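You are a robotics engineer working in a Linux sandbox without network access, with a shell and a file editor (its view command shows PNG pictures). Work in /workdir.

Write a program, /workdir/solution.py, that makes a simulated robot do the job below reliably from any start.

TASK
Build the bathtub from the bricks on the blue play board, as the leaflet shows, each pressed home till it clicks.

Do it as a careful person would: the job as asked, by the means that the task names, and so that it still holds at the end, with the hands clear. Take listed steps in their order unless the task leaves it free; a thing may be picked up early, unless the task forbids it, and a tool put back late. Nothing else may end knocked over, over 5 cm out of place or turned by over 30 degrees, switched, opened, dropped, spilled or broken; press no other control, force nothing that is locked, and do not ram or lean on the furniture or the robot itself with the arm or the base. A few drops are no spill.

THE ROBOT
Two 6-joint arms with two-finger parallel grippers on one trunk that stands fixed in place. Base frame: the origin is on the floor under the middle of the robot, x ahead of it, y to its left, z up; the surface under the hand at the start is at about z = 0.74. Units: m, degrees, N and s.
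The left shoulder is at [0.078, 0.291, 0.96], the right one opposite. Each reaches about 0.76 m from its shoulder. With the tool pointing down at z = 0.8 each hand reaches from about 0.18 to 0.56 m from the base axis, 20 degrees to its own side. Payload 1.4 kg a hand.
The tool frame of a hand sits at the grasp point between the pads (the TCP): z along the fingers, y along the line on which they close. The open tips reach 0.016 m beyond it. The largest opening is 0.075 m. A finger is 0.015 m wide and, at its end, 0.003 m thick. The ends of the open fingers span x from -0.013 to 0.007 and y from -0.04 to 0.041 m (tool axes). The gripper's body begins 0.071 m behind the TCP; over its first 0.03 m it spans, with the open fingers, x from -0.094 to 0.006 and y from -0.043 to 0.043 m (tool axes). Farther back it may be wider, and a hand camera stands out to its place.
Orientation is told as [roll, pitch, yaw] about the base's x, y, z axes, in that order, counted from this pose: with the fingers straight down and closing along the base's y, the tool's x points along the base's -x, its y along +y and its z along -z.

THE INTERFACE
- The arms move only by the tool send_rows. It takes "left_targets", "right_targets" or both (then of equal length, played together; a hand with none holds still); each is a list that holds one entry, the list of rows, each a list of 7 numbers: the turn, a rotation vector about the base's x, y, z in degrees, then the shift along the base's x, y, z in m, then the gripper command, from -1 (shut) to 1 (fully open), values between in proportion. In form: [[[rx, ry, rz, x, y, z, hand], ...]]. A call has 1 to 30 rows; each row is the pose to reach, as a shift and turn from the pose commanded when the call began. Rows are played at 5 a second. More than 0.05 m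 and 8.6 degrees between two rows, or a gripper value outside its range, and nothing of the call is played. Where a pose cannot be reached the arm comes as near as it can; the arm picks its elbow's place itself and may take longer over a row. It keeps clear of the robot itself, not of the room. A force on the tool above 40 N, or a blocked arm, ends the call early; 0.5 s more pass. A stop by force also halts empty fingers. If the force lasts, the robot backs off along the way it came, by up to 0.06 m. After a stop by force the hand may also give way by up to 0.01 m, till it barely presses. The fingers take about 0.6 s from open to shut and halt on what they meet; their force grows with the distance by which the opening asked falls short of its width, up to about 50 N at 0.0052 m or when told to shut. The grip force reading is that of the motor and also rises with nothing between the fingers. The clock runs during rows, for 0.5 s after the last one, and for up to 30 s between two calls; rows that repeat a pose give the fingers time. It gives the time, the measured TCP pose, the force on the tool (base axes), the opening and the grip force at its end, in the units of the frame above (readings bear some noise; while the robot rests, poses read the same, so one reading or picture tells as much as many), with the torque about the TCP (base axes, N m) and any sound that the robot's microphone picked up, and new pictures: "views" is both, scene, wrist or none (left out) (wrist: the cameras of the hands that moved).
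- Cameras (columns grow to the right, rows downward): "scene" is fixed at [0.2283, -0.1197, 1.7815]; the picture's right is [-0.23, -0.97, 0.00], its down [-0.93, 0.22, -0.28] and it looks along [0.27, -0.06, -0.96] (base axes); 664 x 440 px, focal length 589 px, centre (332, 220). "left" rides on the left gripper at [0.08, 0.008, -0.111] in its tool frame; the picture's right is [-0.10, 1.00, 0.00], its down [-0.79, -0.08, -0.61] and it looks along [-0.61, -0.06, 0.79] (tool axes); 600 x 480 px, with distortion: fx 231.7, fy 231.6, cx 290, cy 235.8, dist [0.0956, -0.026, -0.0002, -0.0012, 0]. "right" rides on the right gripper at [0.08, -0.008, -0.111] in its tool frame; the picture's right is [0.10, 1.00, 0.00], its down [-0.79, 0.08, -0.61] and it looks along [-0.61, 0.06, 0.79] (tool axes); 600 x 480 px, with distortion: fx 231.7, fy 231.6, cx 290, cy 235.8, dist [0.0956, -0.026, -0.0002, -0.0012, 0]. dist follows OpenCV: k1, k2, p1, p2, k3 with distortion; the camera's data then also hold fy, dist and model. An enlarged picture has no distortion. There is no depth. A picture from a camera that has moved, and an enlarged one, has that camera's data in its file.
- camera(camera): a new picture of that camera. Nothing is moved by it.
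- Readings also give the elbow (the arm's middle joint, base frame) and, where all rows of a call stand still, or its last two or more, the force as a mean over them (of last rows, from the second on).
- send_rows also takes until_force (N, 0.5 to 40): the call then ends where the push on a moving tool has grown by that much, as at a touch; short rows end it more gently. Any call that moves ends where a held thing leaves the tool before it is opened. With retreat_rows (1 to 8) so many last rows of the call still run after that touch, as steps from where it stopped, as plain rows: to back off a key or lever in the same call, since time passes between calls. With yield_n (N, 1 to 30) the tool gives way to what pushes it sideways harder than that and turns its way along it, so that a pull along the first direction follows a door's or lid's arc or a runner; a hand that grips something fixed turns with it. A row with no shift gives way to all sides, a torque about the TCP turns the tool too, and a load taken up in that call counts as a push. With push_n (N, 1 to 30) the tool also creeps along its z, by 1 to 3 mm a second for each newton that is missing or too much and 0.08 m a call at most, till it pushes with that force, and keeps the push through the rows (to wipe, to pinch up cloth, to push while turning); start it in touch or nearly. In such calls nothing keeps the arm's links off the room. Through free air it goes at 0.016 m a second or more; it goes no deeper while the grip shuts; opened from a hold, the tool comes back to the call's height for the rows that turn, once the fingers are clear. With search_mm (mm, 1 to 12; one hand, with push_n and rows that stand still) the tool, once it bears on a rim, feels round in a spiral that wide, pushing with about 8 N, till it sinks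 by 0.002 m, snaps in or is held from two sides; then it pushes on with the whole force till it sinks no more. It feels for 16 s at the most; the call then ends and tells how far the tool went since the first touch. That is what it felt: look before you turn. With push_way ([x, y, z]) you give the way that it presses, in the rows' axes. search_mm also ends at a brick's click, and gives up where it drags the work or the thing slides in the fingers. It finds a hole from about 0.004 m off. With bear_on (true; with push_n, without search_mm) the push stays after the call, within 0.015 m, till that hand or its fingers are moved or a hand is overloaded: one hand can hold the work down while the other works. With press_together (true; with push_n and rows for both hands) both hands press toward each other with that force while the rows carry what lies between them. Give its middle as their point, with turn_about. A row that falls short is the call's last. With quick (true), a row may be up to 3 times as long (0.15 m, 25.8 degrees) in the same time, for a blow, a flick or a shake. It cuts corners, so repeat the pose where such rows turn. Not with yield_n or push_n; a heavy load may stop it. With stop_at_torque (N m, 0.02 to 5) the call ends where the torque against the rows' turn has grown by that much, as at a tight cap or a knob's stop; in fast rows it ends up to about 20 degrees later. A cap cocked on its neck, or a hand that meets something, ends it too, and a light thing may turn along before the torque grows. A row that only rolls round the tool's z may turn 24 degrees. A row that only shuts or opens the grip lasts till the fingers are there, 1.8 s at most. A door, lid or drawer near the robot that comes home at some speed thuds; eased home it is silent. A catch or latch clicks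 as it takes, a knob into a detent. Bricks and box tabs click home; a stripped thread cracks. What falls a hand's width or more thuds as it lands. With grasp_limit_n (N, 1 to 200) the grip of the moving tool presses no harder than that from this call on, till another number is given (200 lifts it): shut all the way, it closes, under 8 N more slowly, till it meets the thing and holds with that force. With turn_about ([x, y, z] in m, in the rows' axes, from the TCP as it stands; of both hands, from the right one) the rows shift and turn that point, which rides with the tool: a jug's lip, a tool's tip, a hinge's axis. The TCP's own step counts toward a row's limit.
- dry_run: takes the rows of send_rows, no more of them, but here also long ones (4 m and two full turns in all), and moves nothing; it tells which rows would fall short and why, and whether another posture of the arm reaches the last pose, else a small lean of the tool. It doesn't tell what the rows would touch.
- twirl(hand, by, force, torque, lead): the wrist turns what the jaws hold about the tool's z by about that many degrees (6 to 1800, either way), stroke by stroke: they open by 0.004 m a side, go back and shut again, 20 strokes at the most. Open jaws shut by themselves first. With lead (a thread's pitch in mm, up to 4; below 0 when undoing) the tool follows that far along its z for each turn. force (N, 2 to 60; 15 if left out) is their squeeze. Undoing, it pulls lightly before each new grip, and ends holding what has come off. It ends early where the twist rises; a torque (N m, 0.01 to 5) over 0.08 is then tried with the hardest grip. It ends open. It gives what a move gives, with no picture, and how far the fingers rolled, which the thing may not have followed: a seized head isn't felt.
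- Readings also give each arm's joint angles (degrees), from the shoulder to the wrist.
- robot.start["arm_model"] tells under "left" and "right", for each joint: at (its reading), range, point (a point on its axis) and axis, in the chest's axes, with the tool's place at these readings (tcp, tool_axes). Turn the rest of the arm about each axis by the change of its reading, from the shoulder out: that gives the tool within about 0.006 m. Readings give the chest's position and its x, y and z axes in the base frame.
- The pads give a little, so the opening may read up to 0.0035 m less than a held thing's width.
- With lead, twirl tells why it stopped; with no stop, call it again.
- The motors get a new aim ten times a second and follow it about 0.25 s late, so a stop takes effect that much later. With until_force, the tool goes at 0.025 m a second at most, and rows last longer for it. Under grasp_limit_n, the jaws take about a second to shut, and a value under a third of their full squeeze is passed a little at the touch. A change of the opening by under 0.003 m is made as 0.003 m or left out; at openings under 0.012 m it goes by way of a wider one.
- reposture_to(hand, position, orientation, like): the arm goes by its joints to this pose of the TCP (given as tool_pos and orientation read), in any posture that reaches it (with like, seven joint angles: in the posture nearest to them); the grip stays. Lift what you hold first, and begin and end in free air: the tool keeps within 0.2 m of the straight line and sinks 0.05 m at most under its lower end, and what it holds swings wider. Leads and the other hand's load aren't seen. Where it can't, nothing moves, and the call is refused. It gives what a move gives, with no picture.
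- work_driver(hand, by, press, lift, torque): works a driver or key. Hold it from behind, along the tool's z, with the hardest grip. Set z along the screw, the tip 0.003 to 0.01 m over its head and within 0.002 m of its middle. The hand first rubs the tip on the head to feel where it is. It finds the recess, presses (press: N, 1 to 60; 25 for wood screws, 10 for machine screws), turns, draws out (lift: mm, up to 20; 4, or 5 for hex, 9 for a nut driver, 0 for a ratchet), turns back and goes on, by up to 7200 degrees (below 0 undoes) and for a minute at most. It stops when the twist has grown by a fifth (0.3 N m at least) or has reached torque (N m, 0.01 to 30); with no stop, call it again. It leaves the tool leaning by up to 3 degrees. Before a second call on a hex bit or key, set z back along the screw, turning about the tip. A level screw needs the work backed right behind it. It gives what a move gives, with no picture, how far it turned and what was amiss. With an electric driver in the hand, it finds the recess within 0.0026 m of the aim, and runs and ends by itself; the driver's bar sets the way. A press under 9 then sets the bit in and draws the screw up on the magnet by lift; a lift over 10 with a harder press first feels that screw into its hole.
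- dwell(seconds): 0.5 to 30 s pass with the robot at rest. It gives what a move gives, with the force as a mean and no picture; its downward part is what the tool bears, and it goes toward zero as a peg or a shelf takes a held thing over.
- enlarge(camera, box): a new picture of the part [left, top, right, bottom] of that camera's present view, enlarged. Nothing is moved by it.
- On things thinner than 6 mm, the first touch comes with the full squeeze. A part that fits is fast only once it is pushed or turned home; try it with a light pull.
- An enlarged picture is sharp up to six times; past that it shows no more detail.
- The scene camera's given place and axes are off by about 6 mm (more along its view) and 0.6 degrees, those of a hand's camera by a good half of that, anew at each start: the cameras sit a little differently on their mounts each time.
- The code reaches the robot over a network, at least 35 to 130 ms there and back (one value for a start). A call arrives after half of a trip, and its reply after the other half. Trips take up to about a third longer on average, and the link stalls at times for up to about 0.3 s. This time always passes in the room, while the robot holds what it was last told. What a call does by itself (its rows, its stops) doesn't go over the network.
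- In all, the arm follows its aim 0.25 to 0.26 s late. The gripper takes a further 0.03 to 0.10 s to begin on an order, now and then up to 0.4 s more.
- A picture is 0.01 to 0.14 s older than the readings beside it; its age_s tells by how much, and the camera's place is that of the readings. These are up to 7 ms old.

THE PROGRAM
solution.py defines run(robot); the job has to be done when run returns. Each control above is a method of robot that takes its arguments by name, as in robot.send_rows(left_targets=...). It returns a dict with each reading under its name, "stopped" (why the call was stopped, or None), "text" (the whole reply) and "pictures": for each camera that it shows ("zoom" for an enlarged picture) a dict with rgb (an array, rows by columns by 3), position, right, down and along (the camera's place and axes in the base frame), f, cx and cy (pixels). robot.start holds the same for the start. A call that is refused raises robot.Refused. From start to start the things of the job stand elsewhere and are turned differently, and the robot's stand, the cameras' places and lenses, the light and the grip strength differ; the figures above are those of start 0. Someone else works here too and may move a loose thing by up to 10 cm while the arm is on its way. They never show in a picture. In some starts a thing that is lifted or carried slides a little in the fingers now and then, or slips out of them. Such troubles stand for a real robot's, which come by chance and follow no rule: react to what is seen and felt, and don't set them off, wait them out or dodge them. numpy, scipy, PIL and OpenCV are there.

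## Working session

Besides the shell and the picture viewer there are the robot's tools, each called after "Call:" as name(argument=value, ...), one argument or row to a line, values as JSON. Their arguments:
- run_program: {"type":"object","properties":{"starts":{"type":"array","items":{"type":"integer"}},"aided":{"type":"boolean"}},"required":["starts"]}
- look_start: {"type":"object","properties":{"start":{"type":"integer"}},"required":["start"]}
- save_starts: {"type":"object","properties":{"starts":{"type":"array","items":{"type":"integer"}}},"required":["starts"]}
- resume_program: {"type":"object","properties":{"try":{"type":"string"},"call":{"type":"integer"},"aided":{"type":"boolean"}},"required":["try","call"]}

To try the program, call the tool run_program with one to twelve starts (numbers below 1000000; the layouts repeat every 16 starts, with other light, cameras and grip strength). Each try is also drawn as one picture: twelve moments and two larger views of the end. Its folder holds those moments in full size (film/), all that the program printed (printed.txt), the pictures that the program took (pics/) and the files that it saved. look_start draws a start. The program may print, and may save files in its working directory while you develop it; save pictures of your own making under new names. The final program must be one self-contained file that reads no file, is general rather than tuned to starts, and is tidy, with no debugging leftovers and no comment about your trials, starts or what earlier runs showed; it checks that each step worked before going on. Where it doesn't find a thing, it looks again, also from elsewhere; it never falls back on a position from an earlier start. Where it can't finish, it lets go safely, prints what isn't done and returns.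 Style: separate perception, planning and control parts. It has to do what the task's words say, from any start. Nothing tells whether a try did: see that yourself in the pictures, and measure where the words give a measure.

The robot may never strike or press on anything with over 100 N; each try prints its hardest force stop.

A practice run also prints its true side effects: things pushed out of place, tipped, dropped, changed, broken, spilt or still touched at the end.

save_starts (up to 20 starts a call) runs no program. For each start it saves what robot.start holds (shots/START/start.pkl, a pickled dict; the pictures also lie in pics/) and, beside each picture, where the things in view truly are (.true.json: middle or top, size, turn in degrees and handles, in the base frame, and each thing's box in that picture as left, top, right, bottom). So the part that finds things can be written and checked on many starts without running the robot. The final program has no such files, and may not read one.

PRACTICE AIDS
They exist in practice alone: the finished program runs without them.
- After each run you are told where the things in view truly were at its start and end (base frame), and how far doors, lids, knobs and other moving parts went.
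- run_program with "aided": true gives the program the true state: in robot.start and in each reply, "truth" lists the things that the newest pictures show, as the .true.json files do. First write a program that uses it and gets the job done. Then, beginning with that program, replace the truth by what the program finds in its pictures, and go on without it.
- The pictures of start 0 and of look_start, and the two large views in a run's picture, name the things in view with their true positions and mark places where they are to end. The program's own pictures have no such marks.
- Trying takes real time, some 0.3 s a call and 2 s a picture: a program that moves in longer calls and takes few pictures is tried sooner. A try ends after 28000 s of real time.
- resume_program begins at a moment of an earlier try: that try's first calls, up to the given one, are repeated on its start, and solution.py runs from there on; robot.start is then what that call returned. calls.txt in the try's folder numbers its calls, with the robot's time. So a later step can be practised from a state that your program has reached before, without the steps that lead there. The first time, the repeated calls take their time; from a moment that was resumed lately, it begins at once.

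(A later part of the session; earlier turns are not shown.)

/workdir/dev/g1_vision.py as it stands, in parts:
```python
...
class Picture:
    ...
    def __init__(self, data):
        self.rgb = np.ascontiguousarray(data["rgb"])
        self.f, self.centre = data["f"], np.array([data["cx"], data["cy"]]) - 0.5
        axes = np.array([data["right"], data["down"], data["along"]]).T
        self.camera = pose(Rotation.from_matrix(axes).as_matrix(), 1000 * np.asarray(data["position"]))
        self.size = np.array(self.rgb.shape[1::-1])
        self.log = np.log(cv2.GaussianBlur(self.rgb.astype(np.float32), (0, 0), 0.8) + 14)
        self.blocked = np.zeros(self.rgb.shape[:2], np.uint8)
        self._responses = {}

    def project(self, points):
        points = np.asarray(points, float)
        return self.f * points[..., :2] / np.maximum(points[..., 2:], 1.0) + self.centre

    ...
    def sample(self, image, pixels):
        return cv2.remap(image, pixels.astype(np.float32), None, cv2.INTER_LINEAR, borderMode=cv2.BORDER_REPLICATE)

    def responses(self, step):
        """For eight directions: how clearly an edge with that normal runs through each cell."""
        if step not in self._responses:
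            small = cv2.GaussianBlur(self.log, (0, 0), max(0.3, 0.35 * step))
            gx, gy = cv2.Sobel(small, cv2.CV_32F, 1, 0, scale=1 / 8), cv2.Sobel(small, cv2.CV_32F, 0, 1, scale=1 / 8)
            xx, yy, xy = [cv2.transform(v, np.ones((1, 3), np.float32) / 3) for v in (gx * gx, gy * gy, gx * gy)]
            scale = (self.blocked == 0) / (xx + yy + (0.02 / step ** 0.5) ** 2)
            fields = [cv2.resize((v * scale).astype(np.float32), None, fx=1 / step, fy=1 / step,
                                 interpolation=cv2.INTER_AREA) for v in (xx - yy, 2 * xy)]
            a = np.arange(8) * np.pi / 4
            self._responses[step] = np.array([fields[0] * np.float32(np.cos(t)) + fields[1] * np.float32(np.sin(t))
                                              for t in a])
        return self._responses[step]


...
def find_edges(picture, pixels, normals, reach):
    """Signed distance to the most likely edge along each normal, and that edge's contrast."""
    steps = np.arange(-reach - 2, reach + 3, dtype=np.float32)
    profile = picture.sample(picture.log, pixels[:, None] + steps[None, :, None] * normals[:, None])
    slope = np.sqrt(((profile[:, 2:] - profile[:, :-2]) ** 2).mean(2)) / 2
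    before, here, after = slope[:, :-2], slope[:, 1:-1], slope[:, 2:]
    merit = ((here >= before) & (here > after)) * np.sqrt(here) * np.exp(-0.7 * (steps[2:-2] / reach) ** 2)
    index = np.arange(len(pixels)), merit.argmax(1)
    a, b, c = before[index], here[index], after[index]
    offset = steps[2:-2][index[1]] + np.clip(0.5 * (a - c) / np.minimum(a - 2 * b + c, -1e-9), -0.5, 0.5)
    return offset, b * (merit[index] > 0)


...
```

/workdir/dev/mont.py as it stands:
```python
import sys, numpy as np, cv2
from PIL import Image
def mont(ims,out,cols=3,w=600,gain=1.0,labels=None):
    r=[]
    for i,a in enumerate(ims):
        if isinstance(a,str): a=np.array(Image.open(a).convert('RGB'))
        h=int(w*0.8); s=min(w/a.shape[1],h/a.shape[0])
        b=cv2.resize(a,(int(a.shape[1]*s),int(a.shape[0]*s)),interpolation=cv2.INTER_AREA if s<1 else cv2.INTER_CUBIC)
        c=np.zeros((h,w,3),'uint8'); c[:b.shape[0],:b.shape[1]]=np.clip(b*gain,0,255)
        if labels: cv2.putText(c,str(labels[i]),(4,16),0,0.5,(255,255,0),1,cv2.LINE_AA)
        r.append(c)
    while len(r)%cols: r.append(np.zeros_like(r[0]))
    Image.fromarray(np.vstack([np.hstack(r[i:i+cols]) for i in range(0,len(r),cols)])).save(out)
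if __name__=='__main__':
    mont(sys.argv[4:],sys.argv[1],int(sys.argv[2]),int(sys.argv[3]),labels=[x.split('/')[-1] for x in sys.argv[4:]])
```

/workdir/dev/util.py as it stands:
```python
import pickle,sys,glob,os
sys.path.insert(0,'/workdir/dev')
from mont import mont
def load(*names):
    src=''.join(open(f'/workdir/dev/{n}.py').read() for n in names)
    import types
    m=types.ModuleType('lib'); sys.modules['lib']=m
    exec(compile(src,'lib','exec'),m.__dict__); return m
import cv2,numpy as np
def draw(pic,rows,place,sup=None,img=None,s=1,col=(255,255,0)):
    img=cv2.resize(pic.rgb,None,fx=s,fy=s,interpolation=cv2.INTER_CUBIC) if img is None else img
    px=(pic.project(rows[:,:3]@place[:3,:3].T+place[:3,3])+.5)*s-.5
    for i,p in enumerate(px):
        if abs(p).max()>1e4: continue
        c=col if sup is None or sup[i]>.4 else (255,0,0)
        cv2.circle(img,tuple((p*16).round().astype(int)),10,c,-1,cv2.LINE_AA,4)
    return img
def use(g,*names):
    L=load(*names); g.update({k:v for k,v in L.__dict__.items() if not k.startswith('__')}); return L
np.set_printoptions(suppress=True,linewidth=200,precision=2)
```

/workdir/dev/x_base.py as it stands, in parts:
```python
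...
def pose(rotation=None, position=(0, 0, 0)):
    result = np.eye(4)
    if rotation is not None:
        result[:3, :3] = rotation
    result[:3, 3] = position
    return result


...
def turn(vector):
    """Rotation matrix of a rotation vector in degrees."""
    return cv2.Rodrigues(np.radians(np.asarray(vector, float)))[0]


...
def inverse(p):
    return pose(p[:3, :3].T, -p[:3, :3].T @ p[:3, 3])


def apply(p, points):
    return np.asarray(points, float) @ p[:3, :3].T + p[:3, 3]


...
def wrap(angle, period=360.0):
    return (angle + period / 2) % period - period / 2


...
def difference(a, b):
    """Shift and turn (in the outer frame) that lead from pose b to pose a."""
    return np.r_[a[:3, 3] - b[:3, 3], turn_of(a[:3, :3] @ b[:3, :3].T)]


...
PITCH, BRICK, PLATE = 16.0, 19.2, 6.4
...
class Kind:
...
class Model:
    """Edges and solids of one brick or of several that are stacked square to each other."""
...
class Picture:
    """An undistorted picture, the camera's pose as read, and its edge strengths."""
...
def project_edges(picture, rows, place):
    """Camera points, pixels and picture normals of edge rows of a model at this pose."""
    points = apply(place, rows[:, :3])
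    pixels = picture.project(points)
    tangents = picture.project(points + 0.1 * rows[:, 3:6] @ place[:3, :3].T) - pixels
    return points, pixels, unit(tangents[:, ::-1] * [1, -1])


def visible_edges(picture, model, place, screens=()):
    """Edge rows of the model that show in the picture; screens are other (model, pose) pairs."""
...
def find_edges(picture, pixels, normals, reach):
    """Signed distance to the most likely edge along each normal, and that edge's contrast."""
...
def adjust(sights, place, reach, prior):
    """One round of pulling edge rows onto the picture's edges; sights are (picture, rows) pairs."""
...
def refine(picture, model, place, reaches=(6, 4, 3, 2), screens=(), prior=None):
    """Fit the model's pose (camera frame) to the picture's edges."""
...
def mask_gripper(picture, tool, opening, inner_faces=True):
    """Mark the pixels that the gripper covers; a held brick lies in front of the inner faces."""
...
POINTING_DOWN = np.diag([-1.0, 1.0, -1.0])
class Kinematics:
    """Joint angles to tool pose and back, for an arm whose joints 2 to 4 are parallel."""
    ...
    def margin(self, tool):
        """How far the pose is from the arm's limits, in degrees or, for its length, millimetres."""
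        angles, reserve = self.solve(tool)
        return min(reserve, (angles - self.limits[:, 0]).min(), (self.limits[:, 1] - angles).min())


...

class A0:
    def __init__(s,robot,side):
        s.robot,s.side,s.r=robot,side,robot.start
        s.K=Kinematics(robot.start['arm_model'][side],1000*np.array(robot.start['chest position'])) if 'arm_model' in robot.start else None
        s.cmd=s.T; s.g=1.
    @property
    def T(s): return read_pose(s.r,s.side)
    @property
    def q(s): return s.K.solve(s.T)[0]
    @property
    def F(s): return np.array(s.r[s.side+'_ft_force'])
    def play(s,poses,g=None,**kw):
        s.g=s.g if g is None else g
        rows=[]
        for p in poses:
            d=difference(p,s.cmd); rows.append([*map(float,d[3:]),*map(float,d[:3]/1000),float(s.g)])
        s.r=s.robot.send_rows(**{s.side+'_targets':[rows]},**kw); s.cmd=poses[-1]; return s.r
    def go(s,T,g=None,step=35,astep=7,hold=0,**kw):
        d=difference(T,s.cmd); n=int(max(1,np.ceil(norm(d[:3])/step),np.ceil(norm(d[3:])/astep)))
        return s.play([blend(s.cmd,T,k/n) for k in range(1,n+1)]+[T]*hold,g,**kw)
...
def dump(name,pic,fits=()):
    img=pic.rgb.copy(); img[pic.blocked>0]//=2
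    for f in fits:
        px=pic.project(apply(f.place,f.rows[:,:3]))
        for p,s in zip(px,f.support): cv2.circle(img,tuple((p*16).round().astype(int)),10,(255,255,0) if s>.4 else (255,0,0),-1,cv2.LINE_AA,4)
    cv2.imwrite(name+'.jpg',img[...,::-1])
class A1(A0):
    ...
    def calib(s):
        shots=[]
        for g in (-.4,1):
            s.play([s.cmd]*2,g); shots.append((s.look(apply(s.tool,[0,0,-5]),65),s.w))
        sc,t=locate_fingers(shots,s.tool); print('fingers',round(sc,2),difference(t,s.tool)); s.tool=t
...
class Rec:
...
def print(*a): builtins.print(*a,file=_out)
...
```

View /workdir/pics/m1.png

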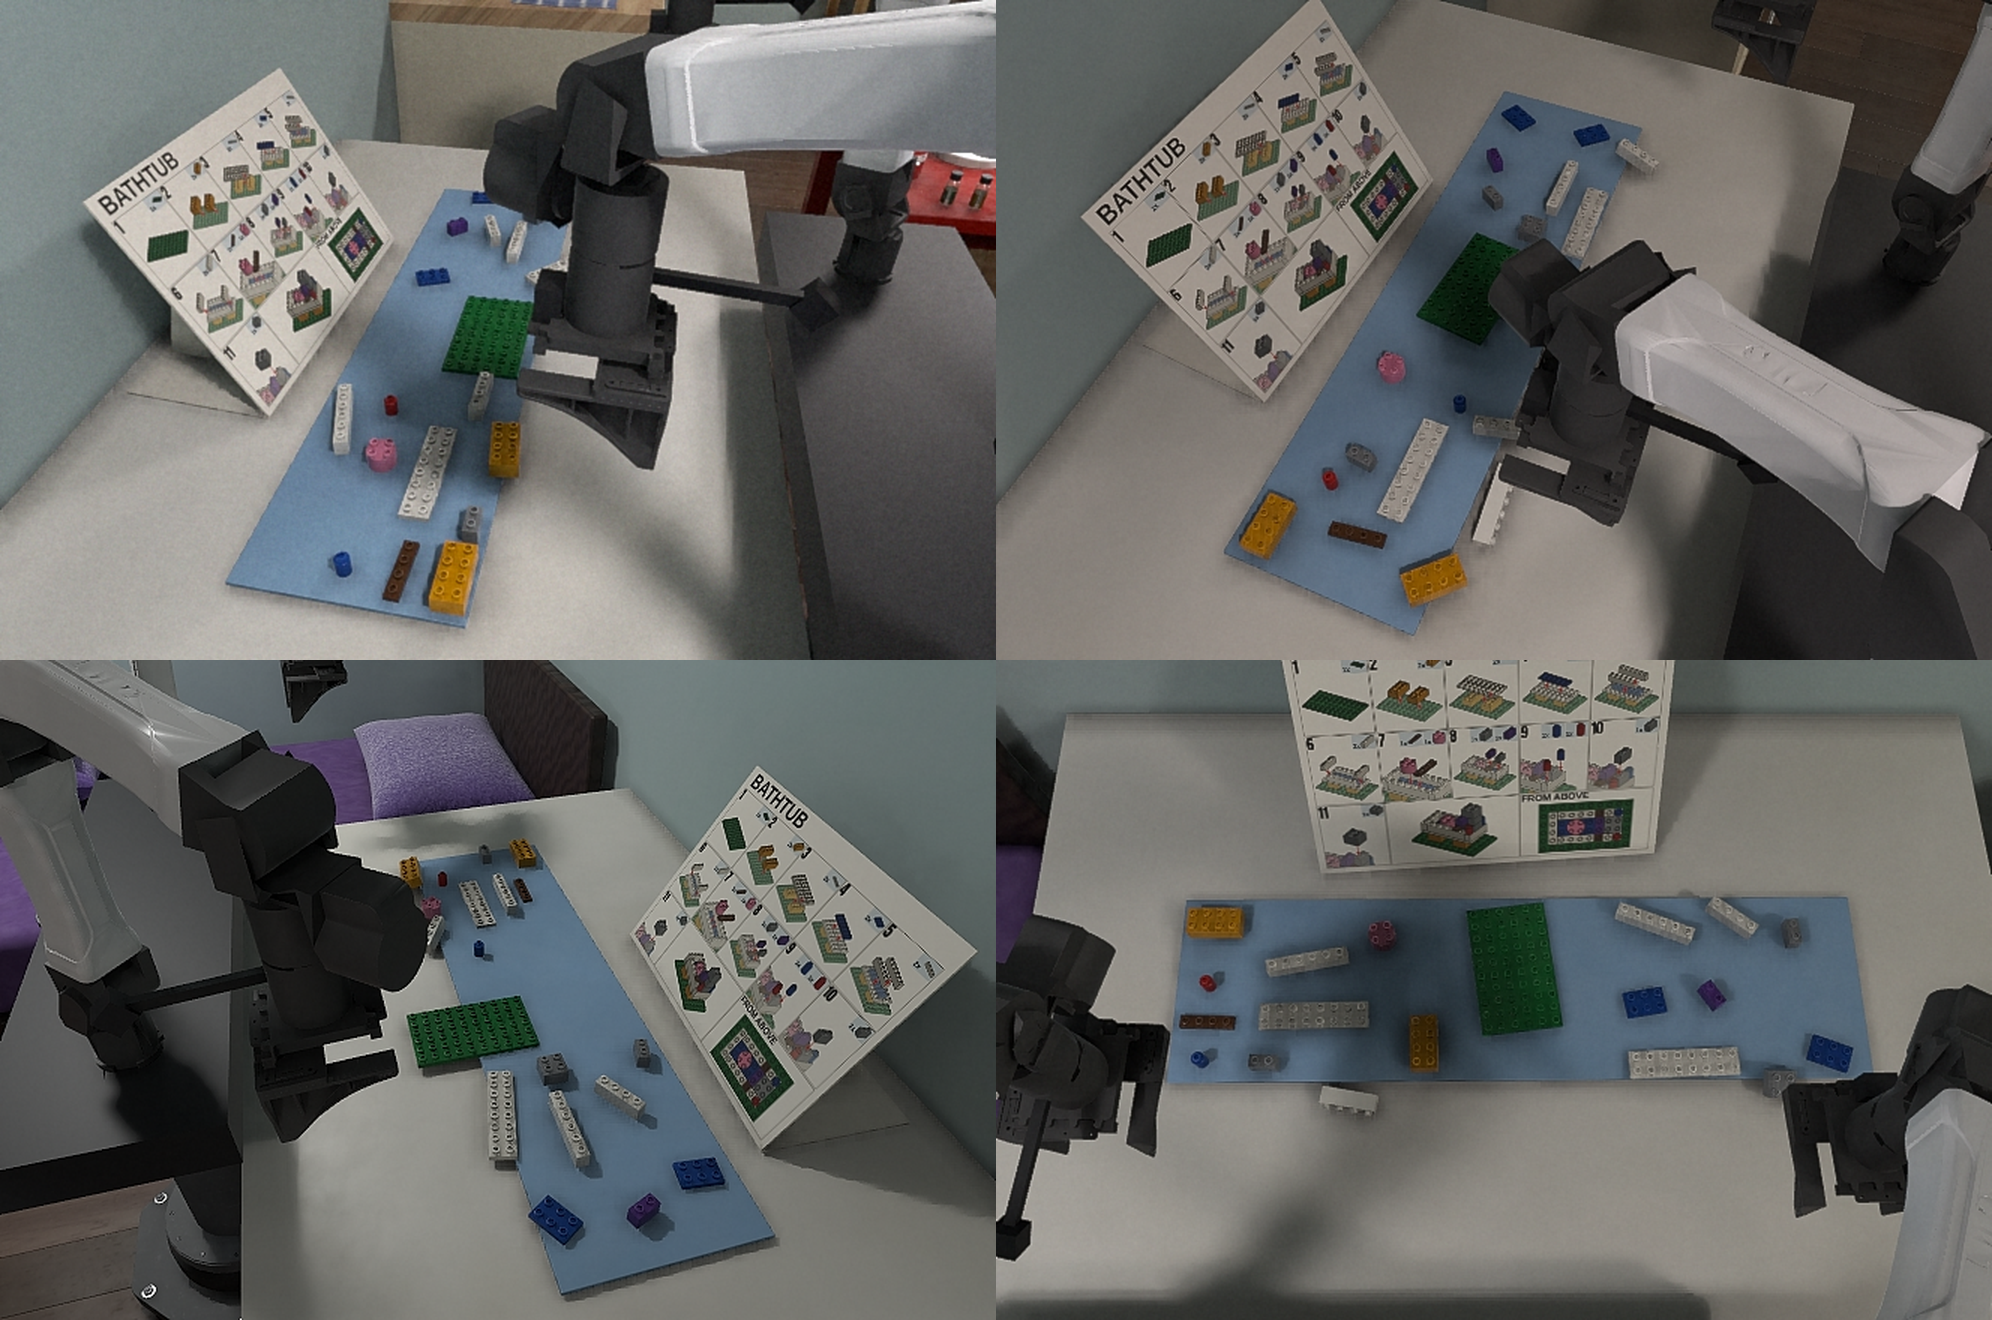

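```bash
cd /workdir; cat > /tmp/b.py <<'EOF'
import sys,json; sys.path.insert(0,'/workdir/dev')
from util import *
L=use(globals(),'g0_geom','g1_vision','g2_kin')
from PIL import Image
def loadpic(p):
    d=json.load(open(p+'.json')); d['rgb']=np.array(Image.open(p+'.png').convert('RGB')); return Picture(d)
pic=loadpic('runs/016_start4/pics/072_zoom')
a=pickle.load(open('runs/010_start4/a.pkl','rb')); B,H,goal=pickle.load(open('runs/010_start4/s.pkl','rb')); tool=a['tool']
G=inverse(B)@goal; print(G)
KB,KY=Kind('g',10,6,PLATE),Kind('y',4,2,BRICK)
M=Model([(KB,pose()),(KY,G)],1.0,32)
mask_gripper(pic,tool,30.6,False)
P=tool@H@inverse(G)
P=refine(pic,M,P,(10,8,6,4,3,3,2,2,2,2)).place
rows=visible_edges(pic,M,P); pts,px,n=project_edges(pic,rows,P); off,c=find_edges(pic,px,n,4)
img=cv2.resize(pic.rgb,None,fx=3,fy=3,interpolation=cv2.INTER_CUBIC)
for p,o,nn,cc in zip(px,off,n,c):
    cv2.circle(img,tuple((((p+.5)*3-.5)*16).round().astype(int)),14,(255,255,255),-1,cv2.LINE_AA,4)
    if cc>.01: cv2.circle(img,tuple((((p+o*nn+.5)*3-.5)*16).round().astype(int)),14,(255,0,0),-1,cv2.LINE_AA,4)
cv2.imwrite('pics/t.png',img[150:1250,400:1500,::-1])
for name,sel in (('base all',rows[:,7]==0),('base rim',(rows[:,7]==0)&(rows[:,6]==1)),('base hole',(rows[:,7]==0)&(rows[:,6]==2)),('y all',rows[:,7]==1),('y outline',(rows[:,7]==1)&(rows[:,6]==0)),('y rim',(rows[:,7]==1)&(rows[:,6]==1)),('y hole',(rows[:,7]==1)&(rows[:,6]==2))):
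    Q=P@G; r=rows[sel].copy(); r[:,:3]=apply(inverse(G),r[:,:3]); r[:,3:6]=r[:,3:6]@G[:3,:3]
    for re in (4,3,2,2): Q=adjust([(pic,r)],Q,re,None)[0]
    print(name,sel.sum(),difference(inverse(P@G)@Q,pose()))
EOF
python3 /tmp/b.py
```

```text
[[ -0.    1.    0.  -32. ]
 [ -1.   -0.    0.   -0. ]
 [  0.    0.    1.    6.4]
 [  0.    0.    0.    1. ]]
base all 2088 [ 0.01 -0.01 -0.03  0.04  0.03  0.01]
base rim 897 [ 0.03  0.   -0.05  0.01  0.02  0.01]
base hole 880 [-0.09 -0.04  0.16 -0.03 -0.02 -0.03]
y all 732 [-0.73 -0.02  0.86  0.08  0.42  0.15]
y outline 204 [ 0.03 -0.07 -0.16  0.47 -0.35  0.32]
y rim 256 [-0.28 -0.02  0.36  0.01  0.17  0.07]
y hole 256 [ 0.65  0.01 -0.42 -0.08 -0.77 -0.  ]
```

View /workdir/pics/t.png

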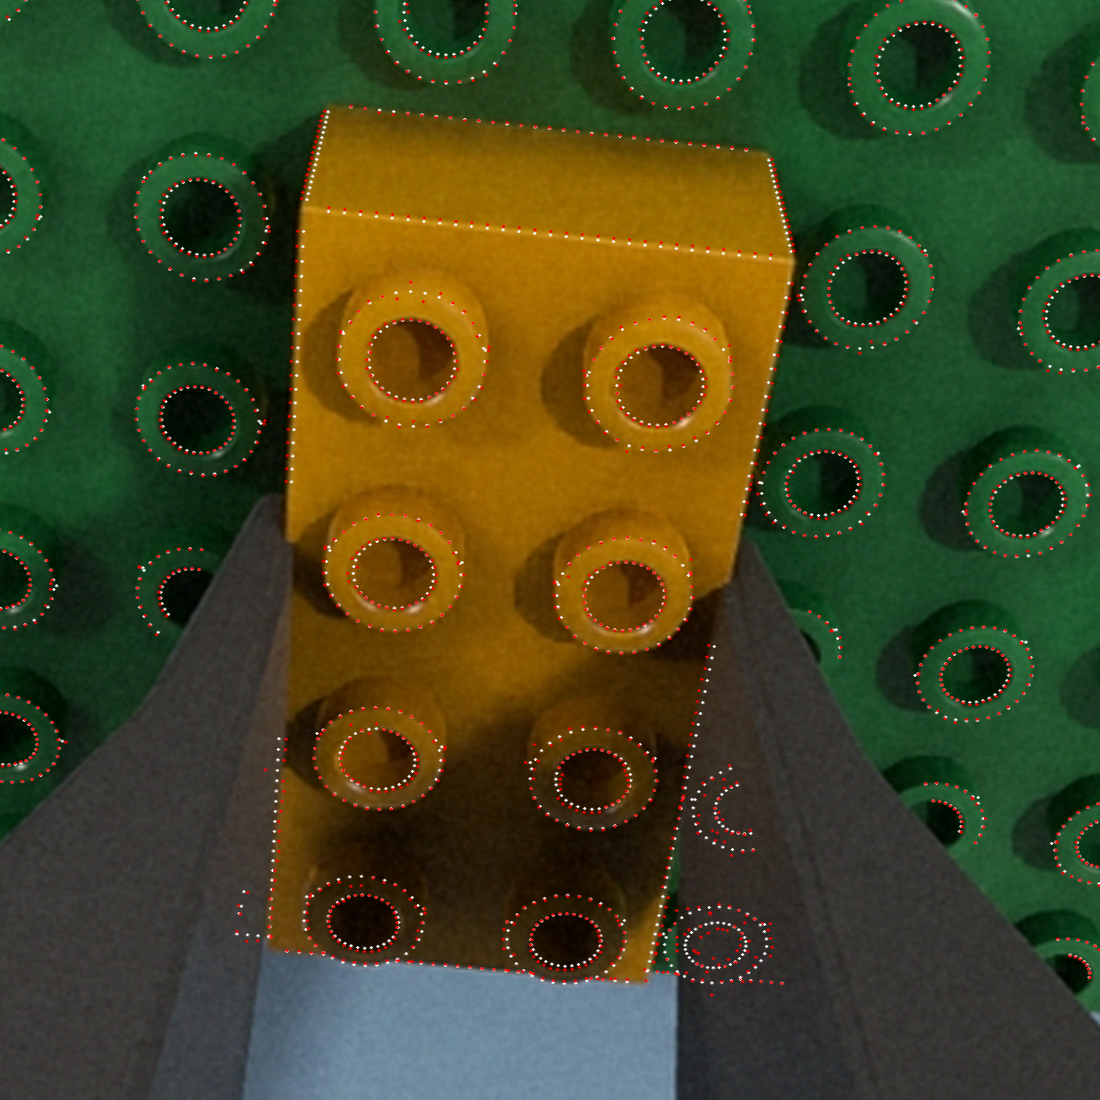

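```bash
cd /workdir; python3 - <<'EOF'
s=open('dev/g1_vision.py').read()
s=s.replace('''        self.log = np.log(cv2.GaussianBlur(self.rgb.astype(np.float32), (0, 0), 0.8) + 14)
''','''        self.smooth = cv2.GaussianBlur(self.rgb.astype(np.float32), (0, 0), 0.8) + 14
''')
s=s.replace("small = cv2.GaussianBlur(self.log, (0, 0), max(0.3, 0.35 * step))","small = np.log(cv2.GaussianBlur(self.smooth, (0, 0), max(0.3, 0.35 * step)))")
s=s.replace('''    profile = picture.sample(picture.log, pixels[:, None] + steps[None, :, None] * normals[:, None])
''','''    profile = picture.sample(picture.smooth, pixels[:, None] + steps[None, :, None] * normals[:, None])
    profile /= profile.mean(1, keepdims=True)
''')
open('dev/g1_vision.py','w').write(s)
EOF
cat >> dev/util.py <<'EOF'
import json
from PIL import Image
def rawpic(p):
    p=p[:-4] if p.endswith('.png') else p
    d=json.load(open(p+'.json')); d['rgb']=np.array(Image.open(p+'.png').convert('RGB')); return d
EOF
cat > /tmp/b.py <<'EOF'
import sys,json; sys.path.insert(0,'/workdir/dev')
from util import *
L=use(globals(),'g0_geom','g1_vision','g2_kin')
a=pickle.load(open('runs/010_start4/a.pkl','rb')); B,H,goal=pickle.load(open('runs/010_start4/s.pkl','rb')); tool=a['tool']
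G=inverse(B)@goal
KB,KY=Kind('g',10,6,PLATE),Kind('y',4,2,BRICK)
for play,rr,hr,sh in ((.4,4.66,2.77,4.1),(.3,4.66,2.8,4.1),(.3,4.66,2.85,4.1),(.4,4.7,2.85,4.2)):
  L.PLAY,L.STUD_RADIUS,L.HOLE_RADIUS,L.STUD_HEIGHT=play,rr,hr,sh; print(play,rr,hr,sh)
  for f in ('072','075'):
    pic=Picture(rawpic(f'runs/016_start4/pics/{f}_zoom'))
    M=Model([(KB,pose()),(KY,G)],1.0,32)
    mask_gripper(pic,tool,30.6,False)
    P=tool@H@inverse(G)
    P=refine(pic,M,P,(10,8,6,4,3,3,2,2,2,2)).place
    rows=visible_edges(pic,M,P); pts,px,n=project_edges(pic,rows,P); off,c=find_edges(pic,px,n,3)
    if f=='072':
      for m in (0,1):
        for lab in (1,2):
            sel=(rows[:,7]==m)&(rows[:,6]==lab)&(c>.02); out=np.cross(rows[sel,3:6],Z); o=apply(P,rows[sel,:3]+.1*out); dpx=((pic.project(o)-px[sel])*n[sel]).sum(1)*10
            d=off[sel]/dpx; az=np.degrees(np.arctan2(out[:,1],out[:,0]))
            print(' m',m,'lab',lab,np.array([np.median(d[abs(wrap(az-a0))<30]) for a0 in (90,0,-90,180)]))
    for name,sel in (('y all',rows[:,7]==1),('y outline',(rows[:,7]==1)&(rows[:,6]==0)),('y rim',(rows[:,7]==1)&(rows[:,6]==1)),('y hole',(rows[:,7]==1)&(rows[:,6]==2))):
        Q=P@G; r=rows[sel].copy(); r[:,:3]=apply(inverse(G),r[:,:3]); r[:,3:6]=r[:,3:6]@G[:3,:3]
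        for re in (4,3,2,2): Q=adjust([(pic,r)],Q,re,None)[0]
        print('  ',name,sel.sum(),difference(inverse(P@G)@Q,pose()))
EOF
python3 /tmp/b.py
```

```text
0.4 4.66 2.77 4.1
 m 0 lab 1 [-0.04 -0.03 -0.03 -0.02]
 m 0 lab 2 [0.11 0.19 0.18 0.17]
 m 1 lab 1 [-0.01  0.01 -0.04  0.03]
 m 1 lab 2 [0.06 0.14 0.17 0.06]
   y all 732 [-0.3  -0.06  0.4  -0.08  0.08  0.08]
   y outline 204 [ 0.11  0.04 -0.14  0.56 -0.45  0.29]
   y rim 256 [-0.04 -0.03  0.04 -0.05  0.06  0.05]
   y hole 256 [ 0.6  -0.04 -0.3  -0.25 -0.83 -0.08]
   y all 732 [-0.32 -0.04  0.4  -0.05  0.13  0.08]
   y outline 204 [ 0.08  0.06 -0.11  0.62 -0.42  0.3 ]
   y rim 256 [-0.12 -0.    0.09  0.02  0.15  0.09]
   y hole 256 [ 0.25  0.01 -0.03 -0.11 -0.47 -0.04]
0.3 4.66 2.8 4.1
 m 0 lab 1 [-0.04 -0.04 -0.04 -0.02]
 m 0 lab 2 [0.08 0.14 0.14 0.16]
 m 1 lab 1 [-0.02  0.03 -0.03  0.03]
 m 1 lab 2 [0.04 0.14 0.15 0.04]
   y all 730 [-0.04 -0.06  0.13 -0.14 -0.09  0.06]
   y outline 202 [ 0.14  0.08 -0.19  0.41 -0.31  0.21]
   y rim 256 [-0.12 -0.05  0.16 -0.09  0.08  0.03]
   y hole 256 [ 0.63 -0.02 -0.34 -0.22 -0.83 -0.05]
   y all 731 [-0.06 -0.03  0.13 -0.08 -0.05  0.09]
   y outline 203 [ 0.15  0.09 -0.21  0.46 -0.31  0.21]
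   y rim 256 [-0.17 -0.02  0.18 -0.04  0.14  0.06]
   y hole 256 [ 0.3   0.04 -0.06 -0.04 -0.52 -0.  ]
0.3 4.66 2.85 4.1
 m 0 lab 1 [-0.03 -0.04 -0.04 -0.02]
 m 0 lab 2 [0.04 0.09 0.08 0.1 ]
 m 1 lab 1 [-0.02  0.02 -0.04  0.03]
 m 1 lab 2 [ 0.    0.08  0.07 -0.01]
   y all 730 [-0.01 -0.04  0.11 -0.12 -0.11  0.08]
   y outline 202 [ 0.15  0.08 -0.21  0.4  -0.31  0.21]
   y rim 256 [-0.09 -0.04  0.12 -0.1   0.06  0.03]
   y hole 256 [ 0.69  0.05 -0.45 -0.02 -0.8   0.02]
   y all 731 [-0.04 -0.02  0.11 -0.08 -0.07  0.1 ]
   y outline 203 [ 0.15  0.09 -0.22  0.47 -0.31  0.22]
   y rim 256 [-0.16 -0.02  0.16 -0.03  0.14  0.07]
   y hole 256 [ 0.46  0.07 -0.25  0.04 -0.61  0.04]
0.4 4.7 2.85 4.2
 m 0 lab 1 [-0.07 -0.07 -0.08 -0.06]
 m 0 lab 2 [0.03 0.09 0.08 0.09]
 m 1 lab 1 [-0.04 -0.01 -0.08 -0.02]
 m 1 lab 2 [ 0.    0.08  0.08 -0.01]
   y all 731 [-0.06 -0.01  0.16  0.   -0.09  0.07]
   y outline 203 [ 0.11  0.03 -0.07  0.52 -0.44  0.29]
   y rim 256 [ 0.2  -0.03 -0.28 -0.11 -0.07  0.03]
   y hole 256 [ 0.75  0.07 -0.57  0.01 -0.79  0.05]
   y all 731 [-0.08  0.02  0.16  0.03 -0.06  0.09]
   y outline 203 [ 0.1   0.06 -0.06  0.61 -0.42  0.31]
   y rim 256 [ 0.11 -0.01 -0.24 -0.05  0.05  0.09]
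   y hole 256 [ 0.51  0.09 -0.36  0.1  -0.6   0.07]
```

```bash
cd /workdir; sed -i 's/^STUD_HEIGHT, STUD_RADIUS, HOLE_RADIUS, PLAY = .*/STUD_HEIGHT, STUD_RADIUS, HOLE_RADIUS, PLAY = 4.15, 4.63, 2.9, 0.3/' dev/g1_vision.py; cat > /tmp/k.py <<'EOF'
import sys; sys.path.insert(0,'/workdir/dev')
from util import *
use(globals(),'g0_geom','g1_vision','g2_kin')
for st in range(16):
    s=pickle.load(open(f'shots/{st}/start.pkl','rb'))
    K=Kinematics(s['arm_model']['right'],1000*np.array(s['chest position']))
    print(st,s['chest position'],K.foot,K.points[1],s['left_tool_pos'],s['right_tool_pos'])
s=pickle.load(open('shots/4/start.pkl','rb'))
K=Kinematics(s['arm_model']['right'],1000*np.array(s['chest position']))
for z in (800,850,900,950,1000,1050):
    out=[]
    for p in (-10,0,10,20):
        rs=[r for r in range(150,700,5) if K.margin(pose(turn(-Y*p)@POINTING_DOWN,[60+r,-300,z]))>4]
        out.append((min(rs),max(rs)) if rs else None)
    print(z,out)
EOF
python3 /tmp/k.py
```

```text
0 [0.0, -0.0, 0.9601] [  60. -300.] [  76.4 -311.4  960.1] [0.2998, 0.1485, 0.9631] [0.2591, -0.4716, 0.9622]
1 [0.0001, 0.0001, 0.96] [  60.1 -299.9] [  76.7 -311.1  960. ] [0.2643, 0.4579, 0.9632] [0.2624, -0.4677, 0.9926]
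2 [0.0, 0.0001, 0.9602] [  60.  -299.9] [  77.5 -309.6  960.2] [0.2496, 0.4764, 0.9626] [0.2728, -0.4457, 0.9612]
3 [-0.0002, 0.0002, 0.96] [  59.8 -299.8] [  77.2 -309.7  960. ] [0.3369, 0.2032, 0.9631] [0.2752, -0.4497, 0.9841]
4 [0.0, -0.0001, 0.96] [  60.  -300.1] [  76.4 -311.6  960. ] [0.3105, 0.1207, 0.9635] [0.2554, -0.4714, 0.9968]
5 [-0.0, 0.0001, 0.96] [  60.  -299.9] [  77.4 -309.8  960. ] [0.2982, 0.1484, 0.9635] [0.2719, -0.4474, 0.9922]
6 [-0.0, 0.0001, 0.9601] [  60.  -299.9] [  74.9 -313.3  960.1] [0.2864, 0.425, 0.9602] [0.2345, -0.4992, 0.9623]
7 [0.0, -0.0001, 0.96] [  60.  -300.1] [  77.4 -310.   960. ] [0.3333, 0.2105, 0.9634] [0.2751, -0.4493, 0.9613]
8 [-0.0001, 0.0, 0.9602] [  59.9 -300. ] [  75.7 -312.3  960.2] [0.3144, 0.1157, 0.9639] [0.248, -0.4813, 1.028]
9 [0.0001, -0.0, 0.96] [  60.1 -300. ] [  76.8 -310.9  960. ] [0.3078, 0.1272, 0.9638] [0.2612, -0.4625, 1.0127]
10 [-0.0002, 0.0, 0.9601] [  59.8 -300. ] [  75.6 -312.3  960.1] [0.3087, 0.1261, 0.9637] [0.2463, -0.4819, 1.01]
11 [-0.0001, 0.0, 0.9601] [  59.9 -300. ] [  77.1 -310.1  960.1] [0.3072, 0.1309, 0.9841] [0.2706, -0.4521, 1.0153]
12 [-0.0, -0.0002, 0.9599] [  60.  -300.2] [  76.2 -311.9  959.9] [0.3094, 0.1247, 0.9638] [0.2542, -0.4739, 0.9849]
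13 [0.0, -0.0001, 0.96] [  60.  -300.1] [  75.2 -313.1  960. ] [0.3177, 0.1075, 0.9634] [0.2405, -0.4941, 0.9628]
14 [-0.0, -0.0002, 0.96] [  60.  -300.2] [  77.4 -310.1  960. ] [0.2522, 0.4775, 1.0053] [0.2727, -0.4481, 0.9624]
15 [-0.0002, -0.0001, 0.9601] [  59.8 -300.1] [  75.9 -312.   960.1] [0.2741, 0.4457, 1.0141] [0.2499, -0.4768, 0.9638]
800 [(150, 435), (150, 480), (150, 520), (150, 565)]
850 [(150, 415), (150, 470), (150, 510), (150, 555)]
900 [(150, 380), (150, 445), (150, 495), (150, 540)]
950 [(150, 315), (150, 400), (150, 470), (150, 515)]
1000 [None, (150, 320), (150, 420), (150, 485)]
1050 [None, None, (200, 315), (150, 435)]
```

```bash
cd /workdir; cat > /tmp/k.py <<'EOF'
import sys; sys.path.insert(0,'/workdir/dev')
from util import *
use(globals(),'g0_geom','g1_vision','g2_kin')
s=pickle.load(open('shots/4/start.pkl','rb'))
for side,ys in (('right',(-540,-360,-170)),('left',(40,60,200))):
  K=Kinematics(s['arm_model'][side],1000*np.array(s['chest position']))
  for y in ys:
    print(side,y,[(p,x,z,round(K.margin(pose(turn(-Y*p)@POINTING_DOWN,[x,y,z])))) for p,x,z in ((15,431,1000),(15,430,980),(12,435,980),(18,425,1000))])
print(s['pictures']['left'].keys())
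EOF
python3 /tmp/k.py
```

```text
right -540 [(15, 431, 1000, 6), (15, 430, 980, 12), (12, 435, 980, 6), (18, 425, 1000, 12)]
right -360 [(15, 431, 1000, 19), (15, 430, 980, 24), (12, 435, 980, 19), (18, 425, 1000, 23)]
right -170 [(15, 431, 1000, 16), (15, 430, 980, 21), (12, 435, 980, 17), (18, 425, 1000, 21)]
left 40 [(15, 431, 1000, 2), (15, 430, 980, 9), (12, 435, 980, 2), (18, 425, 1000, 10)]
left 60 [(15, 431, 1000, 6), (15, 430, 980, 12), (12, 435, 980, 6), (18, 425, 1000, 12)]
left 200 [(15, 431, 1000, 18), (15, 430, 980, 23), (12, 435, 980, 18), (18, 425, 1000, 22)]
dict_keys(['position', 'right', 'down', 'along', 'f', 'cx', 'cy', 'fy', 'dist', 'model', 'age_s', 'rgb'])
```

```bash
cd /workdir; cat > /tmp/e.py <<'EOF'
def run(robot):
    robot=Rec(robot); R=A1(robot,'right'); L=A1(robot,'left'); out={'views':[],'truth':list(robot.start.get('truth',[]))}
    def tiles(a):
        cx=a.raw['cx']; pics=[]
        for box in ([cx-180,0,cx,144],[cx,0,cx+180,144],[cx-135,132,cx,240],[cx,132,cx+135,240]):
            r=robot.enlarge(camera=a.side,box=[int(v) for v in box]); pics.append(r['pictures']['zoom']); out['truth']+=r.get('truth',[])
        out['views'].append(dict(side=a.side,T=a.T,tool=a.tool,w=a.w,tiles=pics))
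    P=lambda y:pose(turn(-Y*15)@POINTING_DOWN,[430,y,985])
    L.go(P(210)); L.calib(); tiles(L); L.go(P(30)); tiles(L); L.go(pose(POINTING_DOWN,[280,400,950]))
    R.go(P(-540)); R.calib(); tiles(R); R.go(P(-350)); tiles(R); R.go(P(-160)); tiles(R)
    out['start']=robot.start
    pickle.dump(out,open('survey.pkl','wb'))
EOF
python3 - <<'EOF'
s=open('/workdir/dev/x_base.py').read()
i=s.index('class A0:')
open('/workdir/dev/x_tail.py','w').write(s[i:])
EOF
cat dev/g0_geom.py dev/g1_vision.py dev/g2_kin.py dev/x_tail.py /tmp/e.py > solution.py; grep -n "def print" -A3 solution.py
```

```text
582:def print(*a): builtins.print(*a,file=_out)
583-class Ex:
584-    def __init__(s,robot,src,kind):
585-        s.a=A1(robot,'right'); s.a.load(src+'/a.pkl'); s.B,s.H,s.goal=pickle.load(open(src+'/s.pkl','rb'))
```

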